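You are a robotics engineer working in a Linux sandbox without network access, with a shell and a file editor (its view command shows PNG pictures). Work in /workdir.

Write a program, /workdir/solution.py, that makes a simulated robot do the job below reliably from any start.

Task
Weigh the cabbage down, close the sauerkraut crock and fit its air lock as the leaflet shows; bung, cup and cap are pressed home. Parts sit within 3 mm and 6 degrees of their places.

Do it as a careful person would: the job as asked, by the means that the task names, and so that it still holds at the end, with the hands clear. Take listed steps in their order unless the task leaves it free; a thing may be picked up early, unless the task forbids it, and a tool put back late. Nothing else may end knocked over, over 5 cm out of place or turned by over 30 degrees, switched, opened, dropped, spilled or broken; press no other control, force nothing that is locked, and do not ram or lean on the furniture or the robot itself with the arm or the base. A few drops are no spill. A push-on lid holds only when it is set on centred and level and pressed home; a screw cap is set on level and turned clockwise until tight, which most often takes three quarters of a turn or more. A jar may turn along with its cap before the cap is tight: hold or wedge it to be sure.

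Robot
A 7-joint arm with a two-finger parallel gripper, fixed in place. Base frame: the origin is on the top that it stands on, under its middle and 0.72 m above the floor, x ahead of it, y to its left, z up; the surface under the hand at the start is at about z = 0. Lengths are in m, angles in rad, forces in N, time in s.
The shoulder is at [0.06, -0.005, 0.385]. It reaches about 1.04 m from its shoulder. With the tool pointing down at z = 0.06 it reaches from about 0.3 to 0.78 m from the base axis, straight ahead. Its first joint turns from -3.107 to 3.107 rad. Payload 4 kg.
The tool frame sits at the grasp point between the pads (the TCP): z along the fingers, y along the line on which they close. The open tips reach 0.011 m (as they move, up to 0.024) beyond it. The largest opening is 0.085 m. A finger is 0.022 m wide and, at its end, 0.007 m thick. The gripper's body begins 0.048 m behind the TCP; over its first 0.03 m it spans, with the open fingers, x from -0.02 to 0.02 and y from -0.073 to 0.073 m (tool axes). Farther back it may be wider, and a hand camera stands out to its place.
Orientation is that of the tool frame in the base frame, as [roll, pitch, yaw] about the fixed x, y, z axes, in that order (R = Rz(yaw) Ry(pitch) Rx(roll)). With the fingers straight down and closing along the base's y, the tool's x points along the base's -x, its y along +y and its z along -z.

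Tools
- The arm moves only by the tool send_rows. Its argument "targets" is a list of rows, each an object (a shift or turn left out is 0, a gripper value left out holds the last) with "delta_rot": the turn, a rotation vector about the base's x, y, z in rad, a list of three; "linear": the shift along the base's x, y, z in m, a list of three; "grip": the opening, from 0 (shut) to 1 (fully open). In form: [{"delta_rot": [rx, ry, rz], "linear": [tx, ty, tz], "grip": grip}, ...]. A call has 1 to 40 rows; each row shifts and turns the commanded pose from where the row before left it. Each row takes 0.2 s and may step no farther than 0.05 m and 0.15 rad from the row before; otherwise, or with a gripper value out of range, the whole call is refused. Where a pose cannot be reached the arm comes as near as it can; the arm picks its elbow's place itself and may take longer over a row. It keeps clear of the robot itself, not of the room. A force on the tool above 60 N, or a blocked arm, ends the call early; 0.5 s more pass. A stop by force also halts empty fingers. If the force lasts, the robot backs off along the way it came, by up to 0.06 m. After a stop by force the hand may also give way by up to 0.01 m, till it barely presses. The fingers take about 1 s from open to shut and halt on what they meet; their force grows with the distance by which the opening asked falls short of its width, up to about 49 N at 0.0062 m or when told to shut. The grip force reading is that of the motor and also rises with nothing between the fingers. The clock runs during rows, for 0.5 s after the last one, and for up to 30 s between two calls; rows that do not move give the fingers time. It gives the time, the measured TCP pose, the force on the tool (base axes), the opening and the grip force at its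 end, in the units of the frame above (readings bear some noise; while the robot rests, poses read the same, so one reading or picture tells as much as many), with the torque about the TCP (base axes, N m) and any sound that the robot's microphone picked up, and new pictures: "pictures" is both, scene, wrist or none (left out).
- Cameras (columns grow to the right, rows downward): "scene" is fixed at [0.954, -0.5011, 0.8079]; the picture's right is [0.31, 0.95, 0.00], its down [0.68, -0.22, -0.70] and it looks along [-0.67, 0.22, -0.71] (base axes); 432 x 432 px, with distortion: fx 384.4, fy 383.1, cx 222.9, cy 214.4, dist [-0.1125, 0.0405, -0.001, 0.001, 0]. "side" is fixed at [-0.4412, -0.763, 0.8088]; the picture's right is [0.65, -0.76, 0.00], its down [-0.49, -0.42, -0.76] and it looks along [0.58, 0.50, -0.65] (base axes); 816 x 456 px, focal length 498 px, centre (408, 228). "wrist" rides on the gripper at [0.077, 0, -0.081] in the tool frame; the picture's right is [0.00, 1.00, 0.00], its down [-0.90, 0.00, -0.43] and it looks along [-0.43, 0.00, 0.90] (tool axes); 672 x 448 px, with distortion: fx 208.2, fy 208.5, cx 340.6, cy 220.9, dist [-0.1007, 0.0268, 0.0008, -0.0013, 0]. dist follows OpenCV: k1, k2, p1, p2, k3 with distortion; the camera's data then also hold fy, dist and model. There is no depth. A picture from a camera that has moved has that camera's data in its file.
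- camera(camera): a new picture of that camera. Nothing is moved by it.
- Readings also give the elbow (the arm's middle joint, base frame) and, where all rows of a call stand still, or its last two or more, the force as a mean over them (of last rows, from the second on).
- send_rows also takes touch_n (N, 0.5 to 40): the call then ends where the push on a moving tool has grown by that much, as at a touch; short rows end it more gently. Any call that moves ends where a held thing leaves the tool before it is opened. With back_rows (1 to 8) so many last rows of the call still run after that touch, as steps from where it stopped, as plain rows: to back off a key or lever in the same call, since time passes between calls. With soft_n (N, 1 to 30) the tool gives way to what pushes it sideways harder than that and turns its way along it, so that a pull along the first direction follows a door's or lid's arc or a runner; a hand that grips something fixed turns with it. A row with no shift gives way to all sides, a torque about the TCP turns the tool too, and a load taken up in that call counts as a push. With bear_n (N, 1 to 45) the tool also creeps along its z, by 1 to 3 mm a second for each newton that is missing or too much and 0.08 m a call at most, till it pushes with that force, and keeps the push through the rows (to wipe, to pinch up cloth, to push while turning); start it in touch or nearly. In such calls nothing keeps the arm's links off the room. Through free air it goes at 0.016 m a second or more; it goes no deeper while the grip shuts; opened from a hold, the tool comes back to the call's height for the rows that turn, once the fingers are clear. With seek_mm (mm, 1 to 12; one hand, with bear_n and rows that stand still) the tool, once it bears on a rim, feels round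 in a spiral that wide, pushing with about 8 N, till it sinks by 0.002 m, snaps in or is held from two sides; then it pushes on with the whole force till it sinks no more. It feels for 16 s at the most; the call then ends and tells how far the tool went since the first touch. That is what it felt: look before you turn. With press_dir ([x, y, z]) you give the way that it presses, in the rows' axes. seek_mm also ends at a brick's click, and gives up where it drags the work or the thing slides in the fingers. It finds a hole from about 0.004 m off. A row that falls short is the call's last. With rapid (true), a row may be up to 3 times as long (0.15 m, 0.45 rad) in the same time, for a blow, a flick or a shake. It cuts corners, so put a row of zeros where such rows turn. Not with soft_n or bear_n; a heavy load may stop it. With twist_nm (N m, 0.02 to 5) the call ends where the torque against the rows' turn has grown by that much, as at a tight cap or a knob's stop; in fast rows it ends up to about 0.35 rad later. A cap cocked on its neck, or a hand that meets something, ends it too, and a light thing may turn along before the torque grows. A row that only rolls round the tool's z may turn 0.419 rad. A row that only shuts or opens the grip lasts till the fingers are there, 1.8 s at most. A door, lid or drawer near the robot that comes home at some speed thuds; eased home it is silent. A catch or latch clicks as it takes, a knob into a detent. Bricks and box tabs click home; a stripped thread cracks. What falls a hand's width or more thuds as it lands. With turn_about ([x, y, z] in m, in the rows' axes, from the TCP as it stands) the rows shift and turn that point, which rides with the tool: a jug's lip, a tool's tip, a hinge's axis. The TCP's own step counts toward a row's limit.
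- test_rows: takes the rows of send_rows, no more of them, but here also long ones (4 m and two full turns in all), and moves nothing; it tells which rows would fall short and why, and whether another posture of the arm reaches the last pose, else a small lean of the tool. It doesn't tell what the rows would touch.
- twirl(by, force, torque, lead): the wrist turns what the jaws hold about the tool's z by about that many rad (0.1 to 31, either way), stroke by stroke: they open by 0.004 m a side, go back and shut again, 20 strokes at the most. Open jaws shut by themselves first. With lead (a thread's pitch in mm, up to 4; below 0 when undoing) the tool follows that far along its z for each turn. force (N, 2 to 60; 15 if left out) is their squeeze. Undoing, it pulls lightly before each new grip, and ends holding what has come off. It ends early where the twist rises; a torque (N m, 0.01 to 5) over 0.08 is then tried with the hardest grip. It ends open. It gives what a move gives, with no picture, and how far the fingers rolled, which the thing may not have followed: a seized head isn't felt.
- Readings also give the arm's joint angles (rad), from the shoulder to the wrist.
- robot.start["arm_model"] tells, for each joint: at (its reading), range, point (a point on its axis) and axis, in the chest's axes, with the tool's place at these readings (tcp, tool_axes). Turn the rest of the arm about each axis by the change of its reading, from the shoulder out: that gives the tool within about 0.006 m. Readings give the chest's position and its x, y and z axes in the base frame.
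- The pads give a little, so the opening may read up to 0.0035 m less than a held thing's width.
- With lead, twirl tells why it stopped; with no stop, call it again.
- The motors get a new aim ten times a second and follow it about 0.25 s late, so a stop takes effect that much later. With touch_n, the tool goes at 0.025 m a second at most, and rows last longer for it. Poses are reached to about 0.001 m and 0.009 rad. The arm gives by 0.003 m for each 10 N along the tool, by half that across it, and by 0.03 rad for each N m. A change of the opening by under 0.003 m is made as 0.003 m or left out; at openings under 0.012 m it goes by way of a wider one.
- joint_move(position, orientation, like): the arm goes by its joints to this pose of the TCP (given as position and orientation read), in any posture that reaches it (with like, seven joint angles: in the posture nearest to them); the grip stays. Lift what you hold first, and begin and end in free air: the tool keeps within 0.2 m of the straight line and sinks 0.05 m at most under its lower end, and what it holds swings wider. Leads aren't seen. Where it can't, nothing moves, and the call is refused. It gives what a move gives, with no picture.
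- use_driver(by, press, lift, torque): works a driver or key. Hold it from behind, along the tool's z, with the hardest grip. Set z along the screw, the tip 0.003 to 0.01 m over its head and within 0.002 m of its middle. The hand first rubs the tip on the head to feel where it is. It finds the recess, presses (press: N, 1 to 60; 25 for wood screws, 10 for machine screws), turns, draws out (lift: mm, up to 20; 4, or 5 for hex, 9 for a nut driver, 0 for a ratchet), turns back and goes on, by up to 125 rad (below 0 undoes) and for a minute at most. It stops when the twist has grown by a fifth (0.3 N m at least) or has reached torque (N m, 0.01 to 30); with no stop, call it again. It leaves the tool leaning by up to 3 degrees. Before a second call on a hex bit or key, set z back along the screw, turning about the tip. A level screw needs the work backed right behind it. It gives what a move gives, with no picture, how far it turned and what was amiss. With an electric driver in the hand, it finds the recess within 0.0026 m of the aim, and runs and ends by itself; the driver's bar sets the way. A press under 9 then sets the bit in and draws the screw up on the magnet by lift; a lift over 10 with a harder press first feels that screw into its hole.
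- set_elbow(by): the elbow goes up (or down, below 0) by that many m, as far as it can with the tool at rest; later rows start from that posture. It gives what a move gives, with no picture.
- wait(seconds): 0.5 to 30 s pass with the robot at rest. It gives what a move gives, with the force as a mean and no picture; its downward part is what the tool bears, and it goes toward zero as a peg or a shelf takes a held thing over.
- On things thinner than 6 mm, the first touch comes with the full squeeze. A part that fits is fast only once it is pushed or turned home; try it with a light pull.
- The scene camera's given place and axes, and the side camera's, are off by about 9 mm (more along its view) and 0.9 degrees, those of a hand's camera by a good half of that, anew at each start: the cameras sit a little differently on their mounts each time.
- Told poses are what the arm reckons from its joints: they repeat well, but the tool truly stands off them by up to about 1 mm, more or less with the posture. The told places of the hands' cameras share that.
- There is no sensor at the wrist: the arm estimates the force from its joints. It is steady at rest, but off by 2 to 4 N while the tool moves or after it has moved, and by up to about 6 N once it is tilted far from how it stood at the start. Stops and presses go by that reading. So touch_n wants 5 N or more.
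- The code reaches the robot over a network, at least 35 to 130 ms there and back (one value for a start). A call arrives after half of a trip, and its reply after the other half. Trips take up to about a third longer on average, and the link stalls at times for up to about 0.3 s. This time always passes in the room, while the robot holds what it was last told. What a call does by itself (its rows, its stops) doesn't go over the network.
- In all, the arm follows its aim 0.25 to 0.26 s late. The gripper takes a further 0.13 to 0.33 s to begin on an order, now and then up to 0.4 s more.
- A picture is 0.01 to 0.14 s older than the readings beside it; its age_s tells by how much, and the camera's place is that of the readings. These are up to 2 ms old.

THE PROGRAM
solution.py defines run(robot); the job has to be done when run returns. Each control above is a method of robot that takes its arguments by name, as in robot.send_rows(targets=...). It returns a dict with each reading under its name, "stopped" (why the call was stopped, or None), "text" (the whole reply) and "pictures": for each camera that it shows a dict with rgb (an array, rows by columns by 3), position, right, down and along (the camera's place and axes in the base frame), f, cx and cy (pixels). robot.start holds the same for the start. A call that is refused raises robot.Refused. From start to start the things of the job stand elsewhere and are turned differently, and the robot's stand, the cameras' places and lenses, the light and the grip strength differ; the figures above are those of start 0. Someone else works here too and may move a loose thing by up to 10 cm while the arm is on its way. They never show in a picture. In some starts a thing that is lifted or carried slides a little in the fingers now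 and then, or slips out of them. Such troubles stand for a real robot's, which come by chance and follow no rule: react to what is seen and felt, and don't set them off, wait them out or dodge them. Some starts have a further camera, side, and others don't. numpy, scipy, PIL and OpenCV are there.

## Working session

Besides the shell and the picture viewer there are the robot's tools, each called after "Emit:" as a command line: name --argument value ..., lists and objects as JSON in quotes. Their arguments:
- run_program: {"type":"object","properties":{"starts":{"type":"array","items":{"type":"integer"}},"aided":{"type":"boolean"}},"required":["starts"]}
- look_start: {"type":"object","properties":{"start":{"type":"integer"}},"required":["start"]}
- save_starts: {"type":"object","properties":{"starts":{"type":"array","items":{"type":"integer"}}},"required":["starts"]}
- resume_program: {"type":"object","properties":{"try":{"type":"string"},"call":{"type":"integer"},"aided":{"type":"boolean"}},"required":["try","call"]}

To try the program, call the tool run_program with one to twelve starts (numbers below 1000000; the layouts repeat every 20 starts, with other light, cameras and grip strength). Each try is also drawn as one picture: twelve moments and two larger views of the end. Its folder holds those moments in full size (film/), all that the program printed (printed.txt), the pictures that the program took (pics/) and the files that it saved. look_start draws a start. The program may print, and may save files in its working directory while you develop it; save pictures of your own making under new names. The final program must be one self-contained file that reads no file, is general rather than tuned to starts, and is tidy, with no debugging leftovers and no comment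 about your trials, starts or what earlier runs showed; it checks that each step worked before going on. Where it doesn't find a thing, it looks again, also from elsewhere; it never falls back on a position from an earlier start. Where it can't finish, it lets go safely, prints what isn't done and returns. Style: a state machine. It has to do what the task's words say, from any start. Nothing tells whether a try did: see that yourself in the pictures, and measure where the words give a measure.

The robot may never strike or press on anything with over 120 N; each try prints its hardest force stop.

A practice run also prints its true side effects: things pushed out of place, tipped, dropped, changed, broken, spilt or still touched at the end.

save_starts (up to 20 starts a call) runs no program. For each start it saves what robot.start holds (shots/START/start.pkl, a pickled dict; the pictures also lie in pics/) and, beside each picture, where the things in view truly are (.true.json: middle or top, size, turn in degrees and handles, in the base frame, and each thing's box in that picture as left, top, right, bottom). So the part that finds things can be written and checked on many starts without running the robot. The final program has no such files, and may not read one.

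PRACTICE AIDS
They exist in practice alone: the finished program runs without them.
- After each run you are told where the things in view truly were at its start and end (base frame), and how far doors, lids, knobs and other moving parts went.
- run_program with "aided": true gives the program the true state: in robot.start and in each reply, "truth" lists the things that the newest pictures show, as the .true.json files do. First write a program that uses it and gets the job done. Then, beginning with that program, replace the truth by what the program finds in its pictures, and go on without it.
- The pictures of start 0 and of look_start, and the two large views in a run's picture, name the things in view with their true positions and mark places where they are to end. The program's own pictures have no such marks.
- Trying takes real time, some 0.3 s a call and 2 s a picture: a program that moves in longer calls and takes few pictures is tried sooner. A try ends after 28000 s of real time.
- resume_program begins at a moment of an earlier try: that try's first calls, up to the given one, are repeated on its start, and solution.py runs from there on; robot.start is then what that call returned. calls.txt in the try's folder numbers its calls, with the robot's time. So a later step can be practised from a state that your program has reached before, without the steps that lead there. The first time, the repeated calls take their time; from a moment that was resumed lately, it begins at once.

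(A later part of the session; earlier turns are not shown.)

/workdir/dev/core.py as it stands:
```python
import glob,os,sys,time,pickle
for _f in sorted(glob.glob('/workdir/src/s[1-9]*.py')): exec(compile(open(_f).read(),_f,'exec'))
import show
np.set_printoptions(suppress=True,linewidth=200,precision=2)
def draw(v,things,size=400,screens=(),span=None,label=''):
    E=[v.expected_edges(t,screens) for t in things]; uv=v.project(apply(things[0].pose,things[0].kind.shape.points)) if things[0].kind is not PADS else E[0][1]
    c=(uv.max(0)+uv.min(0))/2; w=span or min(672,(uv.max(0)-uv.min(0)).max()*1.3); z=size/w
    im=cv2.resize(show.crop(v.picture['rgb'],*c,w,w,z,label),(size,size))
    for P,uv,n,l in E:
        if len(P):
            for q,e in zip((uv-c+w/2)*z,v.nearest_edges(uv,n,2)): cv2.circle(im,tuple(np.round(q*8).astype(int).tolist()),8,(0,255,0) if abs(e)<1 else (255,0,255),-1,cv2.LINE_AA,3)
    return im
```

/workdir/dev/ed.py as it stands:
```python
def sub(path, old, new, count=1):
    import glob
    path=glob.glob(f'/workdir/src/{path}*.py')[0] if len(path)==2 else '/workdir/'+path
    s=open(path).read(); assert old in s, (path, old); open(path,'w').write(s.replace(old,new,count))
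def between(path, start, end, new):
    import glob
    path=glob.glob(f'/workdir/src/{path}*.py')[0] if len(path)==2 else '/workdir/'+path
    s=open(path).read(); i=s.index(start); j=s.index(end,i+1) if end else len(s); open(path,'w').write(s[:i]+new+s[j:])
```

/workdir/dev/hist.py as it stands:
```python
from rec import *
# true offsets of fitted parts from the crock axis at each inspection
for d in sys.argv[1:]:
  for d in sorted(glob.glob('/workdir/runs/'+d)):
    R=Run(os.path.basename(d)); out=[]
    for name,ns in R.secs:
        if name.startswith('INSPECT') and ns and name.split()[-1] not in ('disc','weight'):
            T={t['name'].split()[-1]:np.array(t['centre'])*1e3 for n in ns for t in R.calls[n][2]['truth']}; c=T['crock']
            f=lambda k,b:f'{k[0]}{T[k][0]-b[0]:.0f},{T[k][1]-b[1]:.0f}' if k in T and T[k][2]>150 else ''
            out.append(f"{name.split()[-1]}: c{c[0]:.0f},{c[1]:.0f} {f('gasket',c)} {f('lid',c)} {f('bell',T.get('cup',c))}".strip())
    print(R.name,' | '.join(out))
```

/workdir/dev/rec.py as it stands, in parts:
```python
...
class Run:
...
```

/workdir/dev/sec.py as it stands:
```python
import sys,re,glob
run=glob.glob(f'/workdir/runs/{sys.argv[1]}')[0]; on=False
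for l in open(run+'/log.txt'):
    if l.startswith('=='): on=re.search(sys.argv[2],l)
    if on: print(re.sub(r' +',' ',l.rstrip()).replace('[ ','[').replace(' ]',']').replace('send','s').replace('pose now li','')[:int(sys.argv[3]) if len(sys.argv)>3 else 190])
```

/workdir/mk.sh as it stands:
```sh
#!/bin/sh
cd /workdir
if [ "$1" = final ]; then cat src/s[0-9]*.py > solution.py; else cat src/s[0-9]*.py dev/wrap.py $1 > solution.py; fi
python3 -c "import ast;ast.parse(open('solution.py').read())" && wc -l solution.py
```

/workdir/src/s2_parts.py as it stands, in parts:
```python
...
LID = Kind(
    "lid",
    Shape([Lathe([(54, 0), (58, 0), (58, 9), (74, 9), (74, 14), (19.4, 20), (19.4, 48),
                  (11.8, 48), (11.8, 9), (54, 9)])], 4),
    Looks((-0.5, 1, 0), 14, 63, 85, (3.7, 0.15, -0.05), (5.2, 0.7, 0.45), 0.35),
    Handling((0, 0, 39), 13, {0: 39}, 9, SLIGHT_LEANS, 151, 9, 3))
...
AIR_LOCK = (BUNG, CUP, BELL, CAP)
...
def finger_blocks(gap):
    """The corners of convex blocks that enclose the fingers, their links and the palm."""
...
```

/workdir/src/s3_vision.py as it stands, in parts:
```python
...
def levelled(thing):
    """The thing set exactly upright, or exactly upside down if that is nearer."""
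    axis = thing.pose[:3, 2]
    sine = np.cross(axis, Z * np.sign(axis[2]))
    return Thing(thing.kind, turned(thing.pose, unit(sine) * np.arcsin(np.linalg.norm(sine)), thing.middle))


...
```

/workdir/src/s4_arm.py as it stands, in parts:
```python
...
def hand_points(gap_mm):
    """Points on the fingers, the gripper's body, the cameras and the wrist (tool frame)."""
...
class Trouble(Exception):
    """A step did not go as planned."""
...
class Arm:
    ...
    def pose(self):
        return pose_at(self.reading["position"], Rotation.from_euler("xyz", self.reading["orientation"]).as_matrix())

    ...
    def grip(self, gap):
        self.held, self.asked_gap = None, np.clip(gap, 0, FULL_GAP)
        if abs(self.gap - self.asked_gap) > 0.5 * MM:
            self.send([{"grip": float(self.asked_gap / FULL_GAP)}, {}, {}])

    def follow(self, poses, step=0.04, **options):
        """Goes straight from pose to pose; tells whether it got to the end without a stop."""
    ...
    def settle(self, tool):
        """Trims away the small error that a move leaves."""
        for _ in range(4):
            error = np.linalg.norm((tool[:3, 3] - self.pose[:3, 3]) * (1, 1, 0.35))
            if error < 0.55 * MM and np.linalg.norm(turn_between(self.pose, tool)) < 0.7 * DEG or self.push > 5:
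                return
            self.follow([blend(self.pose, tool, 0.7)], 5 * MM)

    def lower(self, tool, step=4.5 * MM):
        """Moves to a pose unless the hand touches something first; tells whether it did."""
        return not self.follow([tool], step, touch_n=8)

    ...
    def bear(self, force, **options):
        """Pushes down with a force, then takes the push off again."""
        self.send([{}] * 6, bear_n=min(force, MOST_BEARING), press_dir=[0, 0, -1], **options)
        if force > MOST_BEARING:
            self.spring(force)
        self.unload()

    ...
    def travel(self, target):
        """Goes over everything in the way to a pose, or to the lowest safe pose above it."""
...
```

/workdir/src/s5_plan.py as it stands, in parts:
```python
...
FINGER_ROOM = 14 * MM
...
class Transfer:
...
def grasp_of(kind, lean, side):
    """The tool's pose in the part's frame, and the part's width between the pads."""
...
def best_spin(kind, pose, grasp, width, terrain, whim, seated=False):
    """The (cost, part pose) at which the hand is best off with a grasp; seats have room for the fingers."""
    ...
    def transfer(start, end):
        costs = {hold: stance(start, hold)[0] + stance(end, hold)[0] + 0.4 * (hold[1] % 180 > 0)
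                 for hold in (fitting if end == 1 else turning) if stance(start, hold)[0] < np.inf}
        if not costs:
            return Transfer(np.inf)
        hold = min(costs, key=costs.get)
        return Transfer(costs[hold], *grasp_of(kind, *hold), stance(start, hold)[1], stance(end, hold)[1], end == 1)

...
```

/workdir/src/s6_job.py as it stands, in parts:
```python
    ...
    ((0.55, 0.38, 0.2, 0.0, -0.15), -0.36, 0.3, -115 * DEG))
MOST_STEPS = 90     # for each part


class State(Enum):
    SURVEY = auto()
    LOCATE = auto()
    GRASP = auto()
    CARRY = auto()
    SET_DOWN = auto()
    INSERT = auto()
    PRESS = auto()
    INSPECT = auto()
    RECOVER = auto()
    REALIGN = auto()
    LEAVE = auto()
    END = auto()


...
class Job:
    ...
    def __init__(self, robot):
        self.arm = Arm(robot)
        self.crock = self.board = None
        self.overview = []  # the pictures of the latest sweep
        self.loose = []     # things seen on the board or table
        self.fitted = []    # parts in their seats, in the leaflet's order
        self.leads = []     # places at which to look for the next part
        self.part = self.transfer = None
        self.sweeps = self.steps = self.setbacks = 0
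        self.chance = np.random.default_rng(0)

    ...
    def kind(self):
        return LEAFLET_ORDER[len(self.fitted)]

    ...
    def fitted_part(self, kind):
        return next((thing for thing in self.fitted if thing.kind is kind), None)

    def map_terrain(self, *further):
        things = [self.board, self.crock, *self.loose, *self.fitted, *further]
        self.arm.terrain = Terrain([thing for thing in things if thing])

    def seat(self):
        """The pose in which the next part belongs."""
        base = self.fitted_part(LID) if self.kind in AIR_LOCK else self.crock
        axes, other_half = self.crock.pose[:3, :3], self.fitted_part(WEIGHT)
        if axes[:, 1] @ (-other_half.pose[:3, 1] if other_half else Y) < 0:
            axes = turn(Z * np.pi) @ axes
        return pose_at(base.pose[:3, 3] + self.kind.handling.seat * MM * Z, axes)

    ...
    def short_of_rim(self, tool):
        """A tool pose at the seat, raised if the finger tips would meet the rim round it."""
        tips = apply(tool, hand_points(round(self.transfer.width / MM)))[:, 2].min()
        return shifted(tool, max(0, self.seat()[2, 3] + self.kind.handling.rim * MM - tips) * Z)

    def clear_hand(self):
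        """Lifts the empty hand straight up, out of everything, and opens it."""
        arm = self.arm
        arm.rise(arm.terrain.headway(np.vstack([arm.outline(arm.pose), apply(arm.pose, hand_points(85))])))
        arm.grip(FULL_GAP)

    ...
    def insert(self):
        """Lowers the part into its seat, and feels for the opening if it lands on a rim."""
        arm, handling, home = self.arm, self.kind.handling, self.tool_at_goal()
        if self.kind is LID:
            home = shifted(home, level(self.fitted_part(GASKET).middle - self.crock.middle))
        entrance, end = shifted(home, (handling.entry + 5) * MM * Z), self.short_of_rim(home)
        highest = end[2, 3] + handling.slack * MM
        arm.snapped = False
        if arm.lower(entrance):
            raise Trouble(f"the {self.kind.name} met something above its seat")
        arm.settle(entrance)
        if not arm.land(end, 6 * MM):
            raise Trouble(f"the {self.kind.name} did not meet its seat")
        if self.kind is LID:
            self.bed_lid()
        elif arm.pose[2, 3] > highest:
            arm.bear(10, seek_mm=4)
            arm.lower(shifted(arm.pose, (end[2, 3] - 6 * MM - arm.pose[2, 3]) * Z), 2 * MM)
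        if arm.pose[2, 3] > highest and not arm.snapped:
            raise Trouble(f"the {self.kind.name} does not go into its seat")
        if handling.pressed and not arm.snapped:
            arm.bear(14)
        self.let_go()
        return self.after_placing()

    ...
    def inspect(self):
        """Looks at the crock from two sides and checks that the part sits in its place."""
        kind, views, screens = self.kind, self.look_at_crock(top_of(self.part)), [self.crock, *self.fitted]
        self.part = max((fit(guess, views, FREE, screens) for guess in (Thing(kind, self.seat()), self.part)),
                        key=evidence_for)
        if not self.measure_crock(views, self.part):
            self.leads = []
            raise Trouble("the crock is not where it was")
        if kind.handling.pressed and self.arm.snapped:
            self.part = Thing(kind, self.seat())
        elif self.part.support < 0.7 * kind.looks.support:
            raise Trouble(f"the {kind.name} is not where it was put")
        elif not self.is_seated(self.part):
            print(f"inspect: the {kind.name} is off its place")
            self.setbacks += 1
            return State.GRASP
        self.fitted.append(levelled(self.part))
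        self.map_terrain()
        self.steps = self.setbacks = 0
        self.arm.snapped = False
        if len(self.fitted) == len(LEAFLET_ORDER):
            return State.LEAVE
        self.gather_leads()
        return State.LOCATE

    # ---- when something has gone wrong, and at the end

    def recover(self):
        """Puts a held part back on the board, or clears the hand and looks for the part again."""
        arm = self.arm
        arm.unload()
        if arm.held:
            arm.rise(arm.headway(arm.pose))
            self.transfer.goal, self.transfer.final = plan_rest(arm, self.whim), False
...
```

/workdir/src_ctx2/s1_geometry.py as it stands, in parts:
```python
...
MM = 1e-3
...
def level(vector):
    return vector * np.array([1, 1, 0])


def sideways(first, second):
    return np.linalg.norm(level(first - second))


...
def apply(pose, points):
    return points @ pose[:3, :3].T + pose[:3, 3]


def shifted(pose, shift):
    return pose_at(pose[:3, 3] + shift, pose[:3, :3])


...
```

```bash
cd /workdir/dev; python3 hist.py '008_*'; cd ..; grep -h '  base' runs/008_*/log.txt | sed 's/\[[^]]*\] T[0-9.]* y/y/; s/lid \[[^]]*\] T[0-9.]* y[-0-9.]* s0.00 e0/lid/; s/  */ /g' | cut -c1-120 | awk 'NR%9>=4||NR%9==0'; python3 dev/sec.py 008_start11 '(CARRY|INSERT|PRESS).*(cup)' 165 | head -70
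```

```text
008_start1 gasket: c167,-224 g0,1 | lid: c167,-224 g0,1 l0,0 | bung: c167,-224 g-1,-1 l-2,1 | cup: c167,-224 g-1,-1 l-2,1 | bell: c167,-224 g-1,-1 l-2,1 b1,0 | cap: c167,-224 g-1,-1 l-2,1 b1,-1
008_start11 gasket: c151,-235 g1,2 | lid: c151,-235 g1,1 l0,1 | bung: c151,-235 g0,2 l1,3 | cup: c151,-235 g1,2 l1,3 | bell: c151,-235 g1,2 l1,3 b0,1 | cap: c151,-235 g1,2 l2,3 b-1,1
008_start17 gasket: c163,-224 g1,0 | lid: c163,-225 g1,1 l1,0 | bung: c163,-225 g1,1 l1,0 | cup: c163,-225 g1,1 l1,0 | bell: c163,-225 g1,1 l1,0 b0,1 | cap: c163,-225 g1,1 l1,0 b0,1
008_start19 gasket: c191,-227 g1,0 | lid: c191,-227 g1,0 l1,-1 | bung: c191,-227 g1,0 l2,-1 | cup: c191,-227 g1,0 l1,-1 | bell: c191,-227 g1,0 l1,-1 b1,-1 | cap: c191,-228 g1,1 l1,-1 b1,0
 base crock y1.7 s0.85 e4918 ERR [ 0.3 0.4 -0.8] T0 y2.0 | 
 base crock y1.8 s0.85 e4918 ERR [ 0. 0.1 -0.8] T0 y2.0 | lid ERR [-0.1 0.1 -0.1] T0 y78.0
 base crock y1.6 s0.85 e4918 ERR [ 0.1 -0.1 -0.8] T0 y2.0 | lid ERR [ 0.5 0.1 -0.2] T0 y91.0
 base crock y1.6 s0.85 e4918 ERR [ 0.1 -0.4 -0.8] T0 y2.0 | lid ERR [ 0.8 0.1 -0.2] T0 y91.0
 base crock y1.8 s0.85 e4918 ERR [ 0.1 -0.4 -0.8] T0 y2.0 | lid ERR [ 0.7 0.1 -0.4] T0 y91.0
 base crock y2.0 s0.85 e4918 ERR [-0. -0.6 -0.8] T0 y2.0 | lid ERR [ 0.5 -0.2 -0.2] T0 y91.0
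 base crock y-0.5 s0.85 e5246 ERR [ 0.2 1.3 -0.4] T0 y0.0 | 
 base crock y-0.7 s0.85 e5246 ERR [ 0. 1.3 -0.4] T0 y0.0 | lid ERR [-0.2 0.7 0.3] T0 y59.0
 base crock y-0.3 s0.85 e5246 ERR [ 0.3 1.4 -0.4] T0 y0.0 | lid ERR [0.2 1. 0.3] T0 y74.0
 base crock y-0.3 s0.85 e5246 ERR [ 0.4 1.3 -0.4] T0 y0.0 | lid ERR [0.5 1.1 0.1] T0 y74.0
 base crock y-0.3 s0.85 e5246 ERR [ 0.7 1.5 -0.4] T0 y0.0 | lid ERR [ 0.8 1.3 -0.1] T0 y74.0
 base crock y-0.2 s0.85 e5246 ERR [ 0.6 1.4 -0.4] T0 y0.0 | lid ERR [-0.4 1.1 0.2] T0 y74.0
 base crock y-1.7 s0.87 e5377 ERR [ 0.3 -0.5 -0.3] T0 y-2.0 | 
 base crock y-1.9 s0.87 e5377 ERR [ 0.3 0.8 -0.3] T0 y-2.0 | lid ERR [-0. 0.6 0.2] T0 y72.0
 base crock y-1.7 s0.87 e5377 ERR [ 0.2 0.7 -0.3] T0 y-2.0 | lid ERR [0.2 0.7 0.1] T0 y72.0
 base crock y-1.9 s0.87 e5377 ERR [ 0.2 0.7 -0.3] T0 y-2.0 | lid ERR [0.6 0.5 0.2] T0 y72.0
 base crock y-1.9 s0.87 e5377 ERR [ 0.3 0.5 -0.3] T0 y-2.0 | lid ERR [0.6 0.5 0. ] T0 y72.0
 base crock y-1.9 s0.87 e5377 ERR [ 0.5 0.7 -0.3] T0 y-2.0 | lid ERR [0.7 0.6 0.2] T0 y72.0
 base crock y1.6 s0.87 e5502 ERR [-0.3 -0.5 -0.6] T0 y2.0 | 
 base crock y1.7 s0.87 e5502 ERR [-0.2 -0.4 -0.6] T0 y2.0 | lid ERR [ 0.3 -0.2 0.2] T0 y64.0
 base crock y1.5 s0.87 e5502 ERR [-0.3 -0.6 -0.6] T0 y2.0 | lid ERR [-0.4 -0.5 0.2] T0 y64.0
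 base crock y1.8 s0.87 e5502 ERR [-0.4 -1. -0.6] T0 y2.0 | lid ERR [ 0.3 -0.6 0.1] T0 y64.0
 base crock y1.9 s0.87 e5502 ERR [-0.5 -0.6 -0.6] T0 y2.0 | lid ERR [ 0.4 -0.7 -0.1] T0 y64.0
 base crock y1.8 s0.87 e5502 ERR [-0.5 -0. -0.6] T0 y2.0 | lid ERR [ 0.5 0.4 -0. ] T0 y64.0
== CARRY air lock cup
 #211 t465 s4 [0. 0. 76.1] -> [310.9 -165.3 118.9] F[-1.4 -0.6 0.5] g32.8/27 q[-0. 0.8 0.8 2.1 -0.7 0.8 -1.]
 #212 t471 s26 [-169. -71.6 156.5] -> [141.3 -237.6 274.8] F[-0.1 1.3 -0.7] g32.8/27 q[-1.1 0.2 0.6 2.2 -0.5 1. 2.5]
 #213 t471 s1 [0. 0. 20.2] -> [141.3 -237.4 295.] F[-1.5 0.5 -1.8] g32.8/26
 #214 t474 join0 [0. 0. 0.] -> [141.9 -237. 295.1] F[-1.3 2.6 -3.1] g32.8/26 q[-2. 0.6 -0. 2. -0.5 1.4 2.8]
 #215 t477 join0 [0. 0. 0.] -> [141.7 -237. 295.9] F[0.2 1.7 -4.2] g32.8/27 q[-2.4 1.1 -0.6 1.9 -0.4 1.5 2.6]
 #216 t477 s1 [0. 0. 0.] {'pictures': 'wrist'} -> [141.9 -236.7 295.8] F[0.2 1.7 -4.2] g32.8/27
 inhand cup [152. -231.1 292.8] T0.0 y29.8 s0.70 e329 ERR [-1. -0.1 1.8] T0 y135.0 | moved [0. 0. 0.] [0. 0. 0.] | plan [-1. -0.1 1.8] T0 y135.0
 -> INSERT cpu 0.3
== INSERT air lock cup
 #217 t480 s8 [0.2 0.1 -32.5] {'touch_n': 8} -> [142.2 -236.7 263.1] F[0. 0.3 -0.8] g32.8/26
 #218 t480 s1 [-0.1 0.1 -2.6] {'touch_n': 8} -> [142.2 -236.8 260.4] F[-0.1 0.4 -1.9] g32.8/26
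 #219 t482 s6 [-0.1 0.2 -10.9] {'touch_n': 8} -> [141.6 -237.3 249.4] F[-3.1 -1.6 0.2] g32.8/27
!! insert: the air lock cup did not meet its seat
 -> RECOVER cpu 0.0
== CARRY air lock cup
 #221 t484 s1 [0. 0. 16.6] -> [141.7 -236.3 295.1] F[-0.7 0.3 -4.3] g32.4/26
 #222 t486 join0 [0. 0. 0.] -> [142.1 -236.5 294.9] F[-1. 1.9 -3.] g32.4/27 q[-2.2 0.6 -0.3 2. -0.5 1.3 2.7]
 #223 t488 join0 [0. 0. 0.] -> [141.8 -236.3 294.7] F[-1.6 0.8 -2.1] g32.4/26 q[-1.6 0.1 0. 2.2 -0.3 1. 2.3]
 #224 t492 s16 [219.9 -105.1 -192.5] -> [361.7 -342.3 102.7] F[-1.3 1.4 -0.7] g32.4/26 q[-0.7 0.8 0.3 1.9 -0.5 0.4 0.5]
 #225 t493 s1 [0. 0. 0.] {'pictures': 'wrist'} -> [361.6 -342.1 102.8] F[-1.2 1.4 -0.6] g32.4/27
 inhand cup [360.1 -341. 90.9] T85.6 y-48.3 s0.73 e364 ERR [1.1 0. 0.9] T85 y46.0 | moved [0. 0. 0.] [0. 0. 0.] | plan [1.1 0. 0.9] T85 y46.0
 -> SET_DOWN cpu 0.3
== CARRY air lock cup
 #248 t538 s3 [0. 0. 60.1] -> [364.9 -338.6 102.5] F[0.1 -0.2 -0.1] g34.1/32 q[-0.8 0.8 0. 1.7 -0. 0.7 0.1]
 #249 t541 s15 [-222.3 102.2 173.9] -> [142.9 -236.3 276.8] F[-0.4 -0.4 -1.4] g34.1/33 q[-2.4 0.3 -0.9 2.2 -0.1 0.9 2.]
 #250 t542 s1 [0. 0. 21.] -> [142.7 -236.5 297.2] F[-0.9 0.1 -1.8] g34.1/32
 #251 t544 join0 [0. 0. 0.] -> [142.7 -236.7 297.5] F[0.2 1.6 -0.8] g34.1/33 q[-2.5 0.6 -0.8 2. -0.3 1.2 2.4]
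 #252 t546 join0 [0. 0. 0.] -> [142.4 -236.9 297.7] F[0.3 1.9 -0.4] g34.1/33 q[-2.4 1. -0.6 1.9 -0.4 1.4 2.5]
 #253 t546 s1 [0. 0. 0.] {'pictures': 'wrist'} -> [142.4 -236.9 297.6] F[0.2 2. -0.3] g34.1/32
 inhand cup [152.4 -231.3 292.4] T0.3 y29.2 s0.71 e366 ERR [-0.6 -0.3 1.4] T0 y119.0 | moved [0. 0. 0.] [0. 0. 0.] | plan [-0.6 -0.3 1.4] T0 y119.0
 -> INSERT cpu 0.2
== INSERT air lock cup
 #254 t549 s8 [0.2 0.5 -32.2] {'touch_n': 8} -> [142.6 -235.9 264.7] F[0.5 2. -0.3] g34.1/32
 #255 t549 s1 [-0. -0.4 0.5] -> [142.5 -235.8 266.1] F[0.3 2.2 -0.9] g34.1/32
 #256 t550 s1 [0.1 -0.4 -0.5] -> [142.6 -235.7 265.] F[0.4 1.7 -0.6] g33.5/33
 #257 t551 s1 [-0. -0.5 0.3] -> [142.3 -237.2 265.5] F[0.8 1.2 -1.6] g33.5/32
 #258 t552 s1 [0.2 0.6 -0.1] -> [142.7 -236.8 265.3] F[0. 1.1 -1.2] g33.5/32
 #259 t553 s5 [-0.1 0.4 -19.1] {'touch_n': 8} -> [143. -236.2 259.7] F[0.1 -0.1 -1.3] g33.5/32 row 4: TOUCH pos {'stopped in row 4': 'the force on the tool changed b
 #260 t557 s6 [0. 0. 0.] {'bear_n': 10, 'seek_mm': 4} -> [142. -237.3 242.7] F[-0.5 0. 0.9] g33.5/33 row 6: it sank and bears again, or is held from two sides; the c
 #261 t558 s4 [0. 0. -7.5] {'touch_n': 8} -> [141.9 -237.3 242.7] F[0.1 0.1 0.5] g33.5/33 row 4: TOUCH pos {'stopped in row 4': 'the force on the tool changed by as 
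 #262 t560 s6 [0. 0. 0.] {'bear_n': 14} -> [141.9 -237.4 242.2] F[-1.1 -1.7 13.4] g33.5/32
 #263 t561 s1 [0. 0. 1.6] -> [142. -237.4 242.4] F[-0.7 -1.6 9.7] g33.5/32
 #264 t562 s1 [0. 0. 1.1] -> [142.1 -237.4 242.4] F[-0.9 -1.4 8.] g33.5/33
 #265 t562 s1 [0. 0. 0.9] -> [142.1 -237.4 242.5] F[-0.6 -1.1 5.2] g33.5/32
 #266 t565 s3 [0. 0. 0.] {'grip': 48.0} -> [142.1 -237.4 242.6] F[-0.1 -0.1 -1.1] g48.4/0
 #267 t566 s3 [0. 0. 61.3] -> [142. -237.6 301.8] F[0.7 0.9 -4.4] g48.4/0 q[-2.4 1. -0.6 1.9 -0.4 1.4 2.5]
 #268 t568 s3 [0. 0. 0.] {'grip': 85.0} -> [142.1 -237.6 301.7] F[0.9 1. -4.3] g85.2/0
 -> PRESS cpu 0.1
== PRESS air lock cup
 #269 t570 s3 [0. 0. 0.] {'grip': 0.0} -> [142. -237.6 301.6] F[0.8 1.1 -4.3] g0.0/39
 #270 t571 s2 [0. 0. 28.7] -> [142.3 -237.2 331.1] F[-0.6 1.2 -3.9] g0.0/39
 #271 t573 join0 [0. 0. 0.] -> [142.1 -237.4 329.7] F[-0.5 0.7 -1.8] g0.0/40 q[-2.2 0.5 -0.3 2. -0.5 1.4 2.6]
 #272 t575 join0 [0. 0. 0.] -> [141.9 -237.8 330.3] F[-0.3 2. -1.] g0.0/40 q[-1.6 0.1 0. 2.1 -0.3 1.2 2.3]
 #273 t580 s18 [10.2 6.2 -17.4] -> [151.8 -232. 313.4] F[-2.6 0.5 0.9] g0.0/40
 #274 t581 s4 [0.3 0.4 -17.7] {'touch_n': 8} -> [152.8 -231.6 295.] F[-0.8 1.1 1.9] g0.0/40
 #275 t582 s1 [-0.5 -0. 0.5] -> [151.7 -231.1 295.3] F[0.1 1.3 1.4] g0.0/39
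 #276 t582 s1 [0.3 -0.4 0.3] -> [151.9 -231.8 296.6] F[0.1 1.3 0.5] g0.0/40
 #277 t584 s7 [0.2 0.2 -13.9] {'touch_n': 8} -> [152.2 -232.4 292.6] F[-1.4 2.4 2.3] g0.0/40 row 5: TOUCH pos {'stopped in row 5': 'the force on the tool changed by 
 #278 t586 s6 [0. 0. 0.] {'bear_n': 25} -> [152.3 -233.1 291.2] F[-2.1 5.8 25.1] g0.0/46 {'heard': 'snap'}
 #279 t586 s1 [0. 0. 6.5] -> [152.6 -233.2 291.4] F[-1.6 0.6 7.2] g0.0/45
 #280 t587 s1 [0. 0. 1.5] -> [152.4 -233.2 291.4] F[-0.3 0.8 4.4] g0.0/40
 #281 t588 s1 [0. 0. 21.6] -> [151.9 -231.5 312.1] F[-0.6 2.1 -1.4] g0.0/40
 #282 t590 s3 [0. 0. 0.] {'grip': 85.0} -> [151.7 -232.2 311.9] F[-0.6 2.6 -0.8] g84.8/0
 -> INSPECT cpu 0.0
```

```bash
cd /workdir; python3 dev/sec.py 008_start11 '(CARRY|INSERT|PRESS).*(bung)' 165 ; python3 dev/sec.py 008_start1 '(CARRY|INSERT|PRESS).*(bung)' 165; cd dev; python3 - <<'E'
from rec import *
R=Run('008_start11')
for n in (217,218,219): print(R.calls[n][2]['text'][:600], '\n')
E
```

```text
== CARRY bung
 #165 t348 s3 [0. 0. 59.4] -> [529.3 -445.2 110.9] F[-1.4 1.4 -0.8] g22.4/31 q[-0.9 1.1 -0.4 1. 0.4 1.1 -0.2]
 #166 t352 s20 [-378.4 211.6 159.9] -> [151.6 -233.5 271.5] F[-0.9 -0.7 0.6] g22.4/31 q[-1.5 0.1 -0.3 2.3 0. 0.8 -0.2]
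 #167 t353 s1 [0. 0. 0.] {'pictures': 'wrist'} -> [151.7 -233.6 271.5] F[-1. -0.7 0.6] g22.4/31
 inhand bung [151.6 -233.2 244.9] T0.1 y-75.3 s0.54 e68 ERR [-0.4 1.8 -0.1] T1 y-7.0 | moved [0. 0. 0.] [0. 0. 0.] | plan [-0.4 1.8 -0.1] T1 y-7.0
 -> INSERT cpu 0.2
== INSERT bung
 #168 t355 s4 [-0.7 -0.1 -15.7] {'touch_n': 8} -> [150.9 -233.4 255.7] F[-1.7 0.4 0.8] g29.6/56
 #169 t356 s4 [0.1 -0.3 -13.9] {'touch_n': 8} -> [151. -233.8 247.1] F[-1.9 1.4 -0.4] g29.6/56 row 4: TOUCH pos {'stopped in row 4': 'the force on the tool changed b
 #170 t375 s6 [0. 0. 0.] {'bear_n': 10, 'seek_mm': 4} -> [151.6 -230.4 237.6] F[-1.2 1.9 8.3] g29.6/56 {'the tool went since the first touch': '[0.001, 0.0032, 0.0]'
 #171 t375 s1 [0. 0. 1.8] -> [151.5 -230.4 237.7] F[-0.6 1. 2.2] g29.6/56
 #172 t377 s4 [0. 0. -6.9] {'touch_n': 8} -> [151.5 -230.3 237.8] F[-1.2 1. -1.2] g29.6/56 row 3: TOUCH pos {'stopped in row 3': 'the force on the tool changed by as
 #173 t378 s6 [0. 0. 0.] {'bear_n': 14} -> [151.9 -230.7 237.5] F[-1.5 3.7 15.7] g29.6/56
 #174 t379 s1 [0. 0. 3.8] -> [151.5 -230.3 237.6] F[-0.4 0.3 4.4] g29.6/56
 #175 t381 s3 [0. 0. 0.] {'grip': 46.0} -> [151.5 -230.3 237.7] F[-1.1 0.5 -1.] g46.4/0
 #176 t382 s2 [0. 0. 27.6] -> [151.6 -229.4 263.1] F[-1.6 0.9 -1.8] g46.4/0
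 #177 t384 s3 [0. 0. 0.] {'grip': 85.0} -> [151.8 -229.5 263.2] F[-1.9 1.1 -1.9] g85.2/0
 -> PRESS cpu 0.1
== PRESS bung
 #178 t386 s3 [0. 0. 0.] {'grip': 0.0} -> [151.8 -229.5 263.1] F[-1.9 1. -1.8] g0.0/45
 #179 t388 s5 [-0.4 -0.6 4.5] -> [151. -229.9 267.6] F[-1.2 2.5 -0.8] g0.0/45
 #180 t389 s4 [0.4 -0.2 -15.9] {'touch_n': 8} -> [151.4 -230. 251.] F[-0.9 1.2 1.5] g0.0/44
 #181 t391 s7 [-0. -0.1 -12.3] {'touch_n': 8} -> [151.6 -229.6 248.4] F[-0.8 0.8 2.6] g0.0/46 row 4: TOUCH pos {'stopped in row 4': 'the force on the tool changed by
 #182 t392 s6 [0. 0. 0.] {'bear_n': 25} -> [151.9 -229.9 247.1] F[-2.3 4.7 23.1] g0.0/46 {'heard': 'snap'}
 #183 t393 s1 [0. 0. 5.9] -> [151.9 -230. 247.1] F[-0.9 1. 4.7] g0.0/46
 #184 t394 s1 [0. 0. 20.5] -> [152. -229.5 266.2] F[-1.3 0.4 -1.] g0.0/45
 #185 t396 s3 [0. 0. 0.] {'grip': 85.0} -> [152.1 -229.7 266.] F[-1.3 0.6 -0.3] g84.8/0
 -> INSPECT cpu 0.0
== CARRY bung
 #161 t350 s4 [0. 0. 80.3] -> [105.1 -342.2 131.9] F[-0.4 1.6 0.2] g22.9/38 q[-1.1 0.7 0.5 2.1 -0.5 0.7 0.4]
 #162 t352 s11 [63.2 115.9 139.4] -> [168.2 -227.2 270.6] F[-1.2 -0.2 0.6] g22.9/38 q[-0.7 0.2 0.5 2.2 -0.1 0.9 0.2]
 #163 t353 s1 [0. 0. 0.] {'pictures': 'wrist'} -> [168.2 -227.3 270.6] F[-1.2 -0.1 0.7] g22.9/38
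 inhand bung [166.7 -224.8 243.1] T0.1 y-57.9 s0.40 e30 ERR [-0.3 1.2 -0.9] T0 y-24.0 | moved [0. 0. 0.] [0. 0. 0.] | plan [-0.3 1.2 -0.9] T0 y-24.0
 -> INSERT cpu 0.2
== INSERT bung
 #164 t355 s4 [0.1 0.9 -14.3] {'touch_n': 8} -> [168.1 -226.7 256.6] F[-0.4 0.3 0.5] g31.3/46
 #165 t357 s4 [0.2 0.3 -14.3] {'touch_n': 8} -> [168.4 -226.1 247.1] F[-0.6 1.5 1.2] g31.3/46 row 4: TOUCH pos {'stopped in row 4': 'the force on the tool changed by
 #166 t375 s6 [0. 0. 0.] {'bear_n': 10, 'seek_mm': 4} -> [166. -224. 237.7] F[-0.3 -6.5 4.9] g31.3/46 {'the tool went since the first touch': '[-0.0019, 0.0024, 0.00
 #167 t376 s4 [0. 0. -6.4] {'touch_n': 8} -> [166.1 -224.2 237.8] F[-0.6 -0.9 0.7] g31.3/46 row 4: TOUCH pos {'stopped in row 4': 'the force on the tool changed by a
 #168 t378 s6 [0. 0. 0.] {'bear_n': 14} -> [166.4 -224.6 237.5] F[-0.7 0.4 13.9] g31.3/46
 #169 t379 s1 [0. 0. 3.3] -> [166.3 -224.6 237.6] F[-1.1 -0.3 5.9] g31.3/46
 #170 t381 s3 [0. 0. 0.] {'grip': 46.0} -> [166.3 -224.5 237.7] F[-0.8 -0.4 -0.4] g46.1/0
 #171 t382 s2 [0. 0. 28.] -> [166. -223.5 264.3] F[-2. 0.1 -0.8] g46.1/0
 #172 t384 s3 [0. 0. 0.] {'grip': 85.0} -> [166. -223.6 264.] F[-1.9 0.1 -0.7] g85.3/0
 -> PRESS cpu 0.1
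== PRESS bung
 #173 t387 s3 [0. 0. 0.] {'grip': 0.0} -> [166. -223.6 264.] F[-2. 0.1 -0.7] g0.0/24
 #174 t388 s6 [-1.1 1.2 2.7] -> [165.4 -223. 266.6] F[-0.2 0.1 -1.6] g0.0/24
 #175 t390 s4 [-0.5 0.6 -15.3] {'touch_n': 8} -> [164.4 -222.6 251.1] F[0. 1.1 -0.4] g0.0/23
 #176 t391 s7 [0.5 0.2 -12.8] {'touch_n': 8} -> [164.4 -222.9 248.2] F[-1.7 0.1 1.2] g0.0/24 row 4: TOUCH pos {'stopped in row 4': 'the force on the tool changed by 
 #177 t393 s6 [0. 0. 0.] {'bear_n': 25} -> [164.5 -223.3 247.9] F[-4.2 2.5 24.5] g0.0/36
 #178 t394 s1 [0. 0. 6.3] -> [164.8 -223.2 248.1] F[-3.7 -0.8 7.5] g0.0/24
 #179 t395 s1 [0. 0. 1.5] -> [164.6 -223.1 248.1] F[-1.3 -1.2 4.4] g0.0/23
 #180 t397 s6 [0. 0. 0.] {'bear_n': 35} -> [164.5 -223.3 247.1] F[-5.3 4.5 35.1] g0.0/37 {'heard': 'snap'}
 #181 t397 s1 [0. 0. 9.3] -> [164.8 -223.4 247.2] F[-4.4 -1. 7.6] g0.0/23
 #182 t398 s1 [0. 0. 1.6] -> [164.8 -223.4 247.2] F[-3.9 -1.6 5.7] g0.0/24
 #183 t399 s1 [0. 0. 19.5] -> [164.5 -221.6 266.4] F[-0.6 1.1 0.4] g0.0/23
 #184 t402 s3 [0. 0. 0.] {'grip': 85.0} -> [164.6 -222. 266.1] F[-1. 0.6 0.] g85.3/0
 -> INSPECT cpu 0.0
time: 479.8
position: [0.1422, -0.2367, 0.2631]
orientation: [2.732, -1.571, 0.932]
wrist_force: [0.0, 0.3, -0.8]
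torque: [-0.1, -0.06, 0.33]
finger_gap: 0.0328
finger_force: 26.5
joint angles: [-2.386, 1.223, -0.545, 1.838, -0.382, 1.487, 2.623]
elbow: [-0.2311, -0.2661, 0.5311]
joints allow a turn about the tool's z of: [6.283, -1.745]
chest position: [0.0001, -0.0002, 0.3848]
chest axes: [[1.0, 0.0, 0.0], [0.0, 1.0, 0.0], [0.0, 0.0, 1.0]] 

time: 480.5
position: [0.1422, -0.2368, 0.2604]
orientation: [-0.778, -1.571, -1.85]
wrist_force: [-0.1, 0.4, -1.9]
torque: [0.0, -0.3, 0.45]
finger_gap: 0.0328
finger_force: 26.5
joint angles: [-2.391, 1.227, -0.543, 1.843, -0.382, 1.478, 2.628]
elbow: [-0.2329, -0.2652, 0.5301]
joints allow a turn about the tool's z of: [6.283, -1.745]
chest position: [0.0001, -0.0002, 0.3848]
chest axes: [[1.0, 0.0, 0.0], [0.0, 1.0, 0.0], [0.0, 0.0, 1.0]] 

time: 482.3
position: [0.1416, -0.2373, 0.2494]
orientation: [2.023, -1.571, 1.637]
wrist_force: [-3.1, -1.6, 0.2]
torque: [0.11, -0.17, 0.22]
finger_gap: 0.0328
finger_force: 26.7
joint angles: [-2.382, 1.253, -0.536, 1.824, -0.37, 1.475, 2.634]
elbow: [-0.2329, -0.27, 0.5199]
joints allow a turn about the tool's z of: [6.283, -1.745]
chest position: [0.0001, -0.0002, 0.3848]
chest axes: [[1.0, 0.0, 0.0], [0.0, 1.0, 0.0], [0.0, 0.0, 1.0]] 
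```

```bash
cd /workdir && cat > /tmp/e.py <<'E'
import sys; sys.path.insert(0,'/workdir/dev')
from ed import *
sub('s6','tips = apply(tool, hand_points(round(self.transfer.width / MM)))[:, 2].min()','tips = apply(tool, np.vstack(finger_blocks(self.transfer.width)[:2]))[:, 2].min()')
sub('s6','''        elif arm.pose[2, 3] > highest:
            arm.bear(10, seek_mm=4)
            arm.lower(shifted(arm.pose, (end[2, 3] - 6 * MM - arm.pose[2, 3]) * Z), 2 * MM)
        if arm.pose[2, 3] > highest and not arm.snapped:
            raise Trouble(f"the {self.kind.name} does not go into its seat")
        if handling.pressed and not arm.snapped:
            arm.bear(14)
''','''        elif handling.pressed or arm.pose[2, 3] > highest:
            arm.bear(14)
            if arm.pose[2, 3] > highest and not arm.snapped:
                arm.bear(14, seek_mm=4)
        if arm.pose[2, 3] > highest and not arm.snapped:
            raise Trouble(f"the {self.kind.name} does not go into its seat")
''')
sub('s6','    RECOVER = auto()\n','    CENTRE = auto()\n    RECOVER = auto()\n')
sub('s6','MOST_STEPS = 90     # for each part\n','MOST_STEPS = 90     # for each part\nLID_PLAY = 1.6 * MM\n')
sub('s6','self.sweeps = self.steps = self.setbacks = 0','self.sweeps = self.steps = self.setbacks = self.centrings = 0')
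sub('s6','''        self.fitted.append(levelled(self.part))
        self.map_terrain()
        self.steps = self.setbacks = 0
''','''        if kind in AIR_LOCK and self.centrings < 2 and sideways(self.seat()[:3, 3], self.crock.middle) > LID_PLAY:
            return State.CENTRE
        self.fitted.append(levelled(self.part))
        self.map_terrain()
        self.steps = self.setbacks = self.centrings = 0
''')
sub('s6','''    # ---- when something has gone''','''    def centre(self):
        """Takes the lid by its neck, from the side, and slides it back to the middle of the crock."""
        arm, lid = self.arm, self.fitted_part(LID)
        self.centrings += 1
        grasp, width = grasp_of(LID, -65, 0)
        tool = shifted(best_spin(LID, lid.pose, grasp, width, arm.terrain, self.whim, True)[1] @ grasp, -2 * MM * Z)
        arm.grip(width + 2 * FINGER_ROOM)
        arm.travel(tool)
        if arm.lower(tool):
            raise Trouble("the fingers met something on their way down to the lid's neck")
        arm.settle(tool)
        try:
            arm.grip(width - LID.handling.squeeze * MM)
            centred = shifted(tool, level(self.crock.middle - lid.middle))
            arm.follow([centred], 1 * MM)
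            arm.settle(centred)
        finally:
            arm.grip(width + 2 * FINGER_ROOM)
        self.clear_hand()
        return State.INSPECT

    # ---- when something has gone''')
E
python3 /tmp/e.py && printf 'MOST_STEPS = 36\nLID_PLAY = 0.6*MM\n' > dev/over.py && ./mk.sh dev/over.py; grep -h inhand runs/008*/log.txt | grep -v 'moved \[0. 0. 0.\]' | cut -c1-220; grep -h inhand runs/008*/log.txt | sed 's/\[[^]]*\]//' | awk '{print $2,$5}' | sort | awk '{a[$1]=a[$1]" "$2} END{for(k in a)print k,a[k]}'
```

```text
1735 solution.py
 inhand weight [ 151.1 -263.   200.8] T1.0 y179.7 s0.69 e275 ERR [ 1.1  1.  -2.2] T0 y180.0 | moved [ 0.2 -0.1  5.6] [ 0.  -0.9 -0. ] | plan  [1.3 1.  3.4] T0 y180.0
 inhand gasket [ 152.4 -235.8  193.3] T0.8 y-60.6 s0.62 e584 ERR [-0.6  0.2 -0.7] T0 y-29.0 | moved [ 2.6 -0.1  0.3] [-0.  -0.7 -0. ] | plan  [-1.9  2.4 -0.5] T0 y-29.0
 inhand bung [ 439.7 -250.2  105.5] T82.8 y-91.5 s0.50 e76 ERR [-0.3  9.8 -1.5] T90 y-1.0 | moved [-5.1 -0.   9.6] [-0.  -7.3 -0. ] | plan  [-0.3 -0.2  2.6] T90 y-1.0
 inhand cup [ 166.9 -223.7  292.5] T0.1 y-166.9 s0.73 e374 ERR [-0.1  0.3 -0.5] T0 y-64.0 | moved [-0.4 -0.  -2.7] [-0.  -0.1 -0. ] | plan  [-2.7 -0.3 -0.6] T0 y-64.0
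bung  s0.40 s0.42 s0.47 s0.50 s0.54
bell  s0.79 s0.82 s0.82 s0.83 s0.85 s0.86
cap  s0.88 s0.89 s0.90 s0.90
weight  s0.58 s0.65 s0.65 s0.66 s0.69 s0.70 s0.74 s0.76
lid  s0.72 s0.76 s0.78 s0.82
gasket  s0.57 s0.62 s0.66 s0.74
cup  s0.70 s0.70 s0.71 s0.73 s0.73 s0.75
disc  s0.64 s0.73 s0.74 s0.74
```

Emit:
run_program --starts '[2,5,10]' --aided true

```text
start 2: the program ran to its end; ended at 590 s after 144 calls; force stops 0; side effects: none; picture: runs/009_start2/film.png
truly, at the start (base frame, m): sauerkraut crock middle [0.149, -0.236, 0.09], turned 1.0 degrees; pressing disc middle [0.18, -0.43, 0.035], turned 144.0 degrees; half weight middle [0.009, -0.454, 0.031], turned 97.0 degrees; half weight middle [-0.206, -0.414, 0.031], turned 163.0 degrees; rubber gasket middle [0.355, -0.293, 0.017], turned 1.0 degrees; crock lid middle [-0.197, -0.285, 0.036], turned 1.0 degrees; air lock bell middle [0.603, -0.362, 0.012], turned 92.0 degrees; rubber bung middle [0.391, -0.424, 0.025], turned 6.0 degrees; air lock cup middle [0.312, -0.16, 0.03], turned 16.0 degrees; air lock cap middle [0.513, -0.409, 0.022], turned 147.0 degrees; crock board middle [0.15, -0.311, 0.017], turned 1.0 degrees
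truly, at the end (base frame, m): sauerkraut crock middle [0.149, -0.236, 0.09], turned 1.0 degrees; pressing disc middle [0.15, -0.236, 0.133], turned 108.0 degrees; half weight middle [0.149, -0.207, 0.137], turned 0.0 degrees; half weight middle [0.149, -0.268, 0.137], turned -177.0 degrees; rubber gasket middle [0.355, -0.293, 0.017], turned 1.0 degrees; crock lid middle [-0.197, -0.285, 0.036], turned 1.0 degrees; air lock bell middle [0.603, -0.362, 0.012], turned 92.0 degrees; rubber bung middle [0.391, -0.424, 0.025], turned 6.0 degrees; air lock cup middle [0.312, -0.16, 0.03], turned 16.0 degrees; air lock cap middle [0.513, -0.409, 0.022], turned 147.0 degrees; crock board middle [0.15, -0.311, 0.017], turned 1.0 degrees
truly, parts that move: microwave timer dial turns from 0 (shut) to 300 (open) degrees: 0 at the start, 0 to 0 on the way, 0 at the end; microwave power dial turns from 0 (shut) to 180 (open) degrees: 180 at the start, 180 to 180 on the way, 180 at the end
carry: the pressing disc slipped out of the fingers
insert: the half weight slipped out of the fingers
grasp: there is no way to take hold of the half weight as it lies
grasp: there is no way to take hold of the half weight as it lies
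grasp: there is no way to take hold of the half weight as it lies
grasp: there is no way to take hold of the half weight as it lies
grasp: there is no way to take hold of the half weight as it lies
grasp: there is no way to take hold of the half weight as it lies
grasp: there is no way to take hold of the half weight as it lies
grasp: there is no way to take hold of the half weight as it lies
grasp: there is no way to take hold of the half weight as it lies
grasp: there is no way to take hold of the half weight as it lies
Not done: half weight, gasket, lid, bung, air lock cup, air lock bell, air lock cap

start 5: the program ran to its end; ended at 579 s after 293 calls; force stops 0; side effects: none; picture: runs/009_start5/film.png
truly, at the start (base frame, m): sauerkraut crock middle [0.149, -0.222, 0.09], turned 1.0 degrees; pressing disc middle [-0.036, -0.28, 0.035], turned 1.0 degrees; half weight middle [0.001, -0.405, 0.031], turned 1.0 degrees; half weight middle [-0.148, -0.454, 0.031], turned -23.0 degrees; rubber gasket middle [0.172, -0.407, 0.017], turned 12.0 degrees; crock lid middle [-0.198, -0.272, 0.036], turned 1.0 degrees; air lock bell middle [0.547, -0.269, 0.03], turned 141.0 degrees; rubber bung middle [0.486, -0.383, 0.025], turned 11.0 degrees; air lock cup middle [0.38, -0.264, 0.03], turned 94.0 degrees; air lock cap middle [0.282, -0.289, 0.022], turned -84.0 degrees; crock board middle [0.15, -0.297, 0.017], turned 1.0 degrees
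truly, at the end (base frame, m): sauerkraut crock middle [0.149, -0.222, 0.09], turned 1.0 degrees; pressing disc middle [0.148, -0.222, 0.133], turned 32.0 degrees; half weight middle [0.149, -0.193, 0.137], turned 1.0 degrees; half weight middle [0.148, -0.252, 0.137], turned -179.0 degrees; rubber gasket middle [0.148, -0.223, 0.167], turned 13.0 degrees; crock lid middle [0.148, -0.222, 0.187], turned 62.0 degrees; air lock bell middle [0.148, -0.222, 0.252], turned 94.0 degrees; rubber bung middle [0.148, -0.222, 0.21], turned -16.0 degrees; air lock cup middle [0.148, -0.222, 0.235], turned 122.0 degrees; air lock cap middle [0.148, -0.222, 0.266], turned -112.0 degrees; crock board middle [0.15, -0.297, 0.017], turned 1.0 degrees
truly, parts that move: microwave timer dial turns from 0 (shut) to 300 (open) degrees: 0 at the start, 0 to 0 on the way, 0 at the end; microwave power dial turns from 0 (shut) to 180 (open) degrees: 180 at the start, 180 to 180 on the way, 180 at the end; radio volume knob turns from 0 (shut) to 270 (open) degrees: 0 at the start, 0 to 0 on the way, 0 at the end
The crock is closed and its air lock is fitted.

start 10: the program ran to its end; ended at 901 s after 428 calls; force stops 0; side effects: none; picture: runs/009_start10/film.png
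truly, at the start (base frame, m): sauerkraut crock middle [0.147, -0.222, 0.09], turned 0.0 degrees; pressing disc middle [0.038, -0.434, 0.035], turned 75.0 degrees; half weight middle [0.175, -0.401, 0.031], turned 97.0 degrees; half weight middle [-0.191, -0.454, 0.031], turned 167.0 degrees; rubber gasket middle [0.351, -0.284, 0.017], turned 0.0 degrees; crock lid middle [-0.2, -0.264, 0.036], turned 0.0 degrees; air lock bell middle [0.407, -0.459, 0.03], turned 166.0 degrees; rubber bung middle [0.322, -0.149, 0.025], turned 112.0 degrees; air lock cup middle [0.451, -0.402, 0.03], turned -145.0 degrees; air lock cap middle [0.542, -0.339, 0.022], turned 1.0 degrees; crock board middle [0.146, -0.297, 0.017], turned 0.0 degrees
truly, at the end (base frame, m): sauerkraut crock middle [0.147, -0.222, 0.09], turned 0.0 degrees; pressing disc middle [0.147, -0.222, 0.133], turned 92.0 degrees; half weight middle [0.147, -0.191, 0.137], turned 0.0 degrees; half weight middle [0.147, -0.25, 0.137], turned 180.0 degrees; rubber gasket middle [0.147, -0.221, 0.167], turned -45.0 degrees; crock lid middle [0.147, -0.22, 0.187], turned 60.0 degrees; air lock bell middle [0.147, -0.22, 0.252], turned 153.0 degrees; rubber bung middle [0.147, -0.22, 0.21], turned 68.0 degrees; air lock cup middle [0.147, -0.22, 0.235], turned 120.0 degrees; air lock cap middle [0.147, -0.22, 0.266], turned -44.0 degrees; crock board middle [0.146, -0.297, 0.017], turned 0.0 degrees
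truly, parts that move: microwave power dial turns from 0 (shut) to 180 (open) degrees: 180 at the start, 180 to 180 on the way, 180 at the end; microwave timer dial turns from 0 (shut) to 300 (open) degrees: 0 at the start, 0 to 0 on the way, 0 at the end; radio volume knob turns from 0 (shut) to 270 (open) degrees: 0 at the start, 0 to 0 on the way, 0 at the end
The crock is closed and its air lock is fitted.
```

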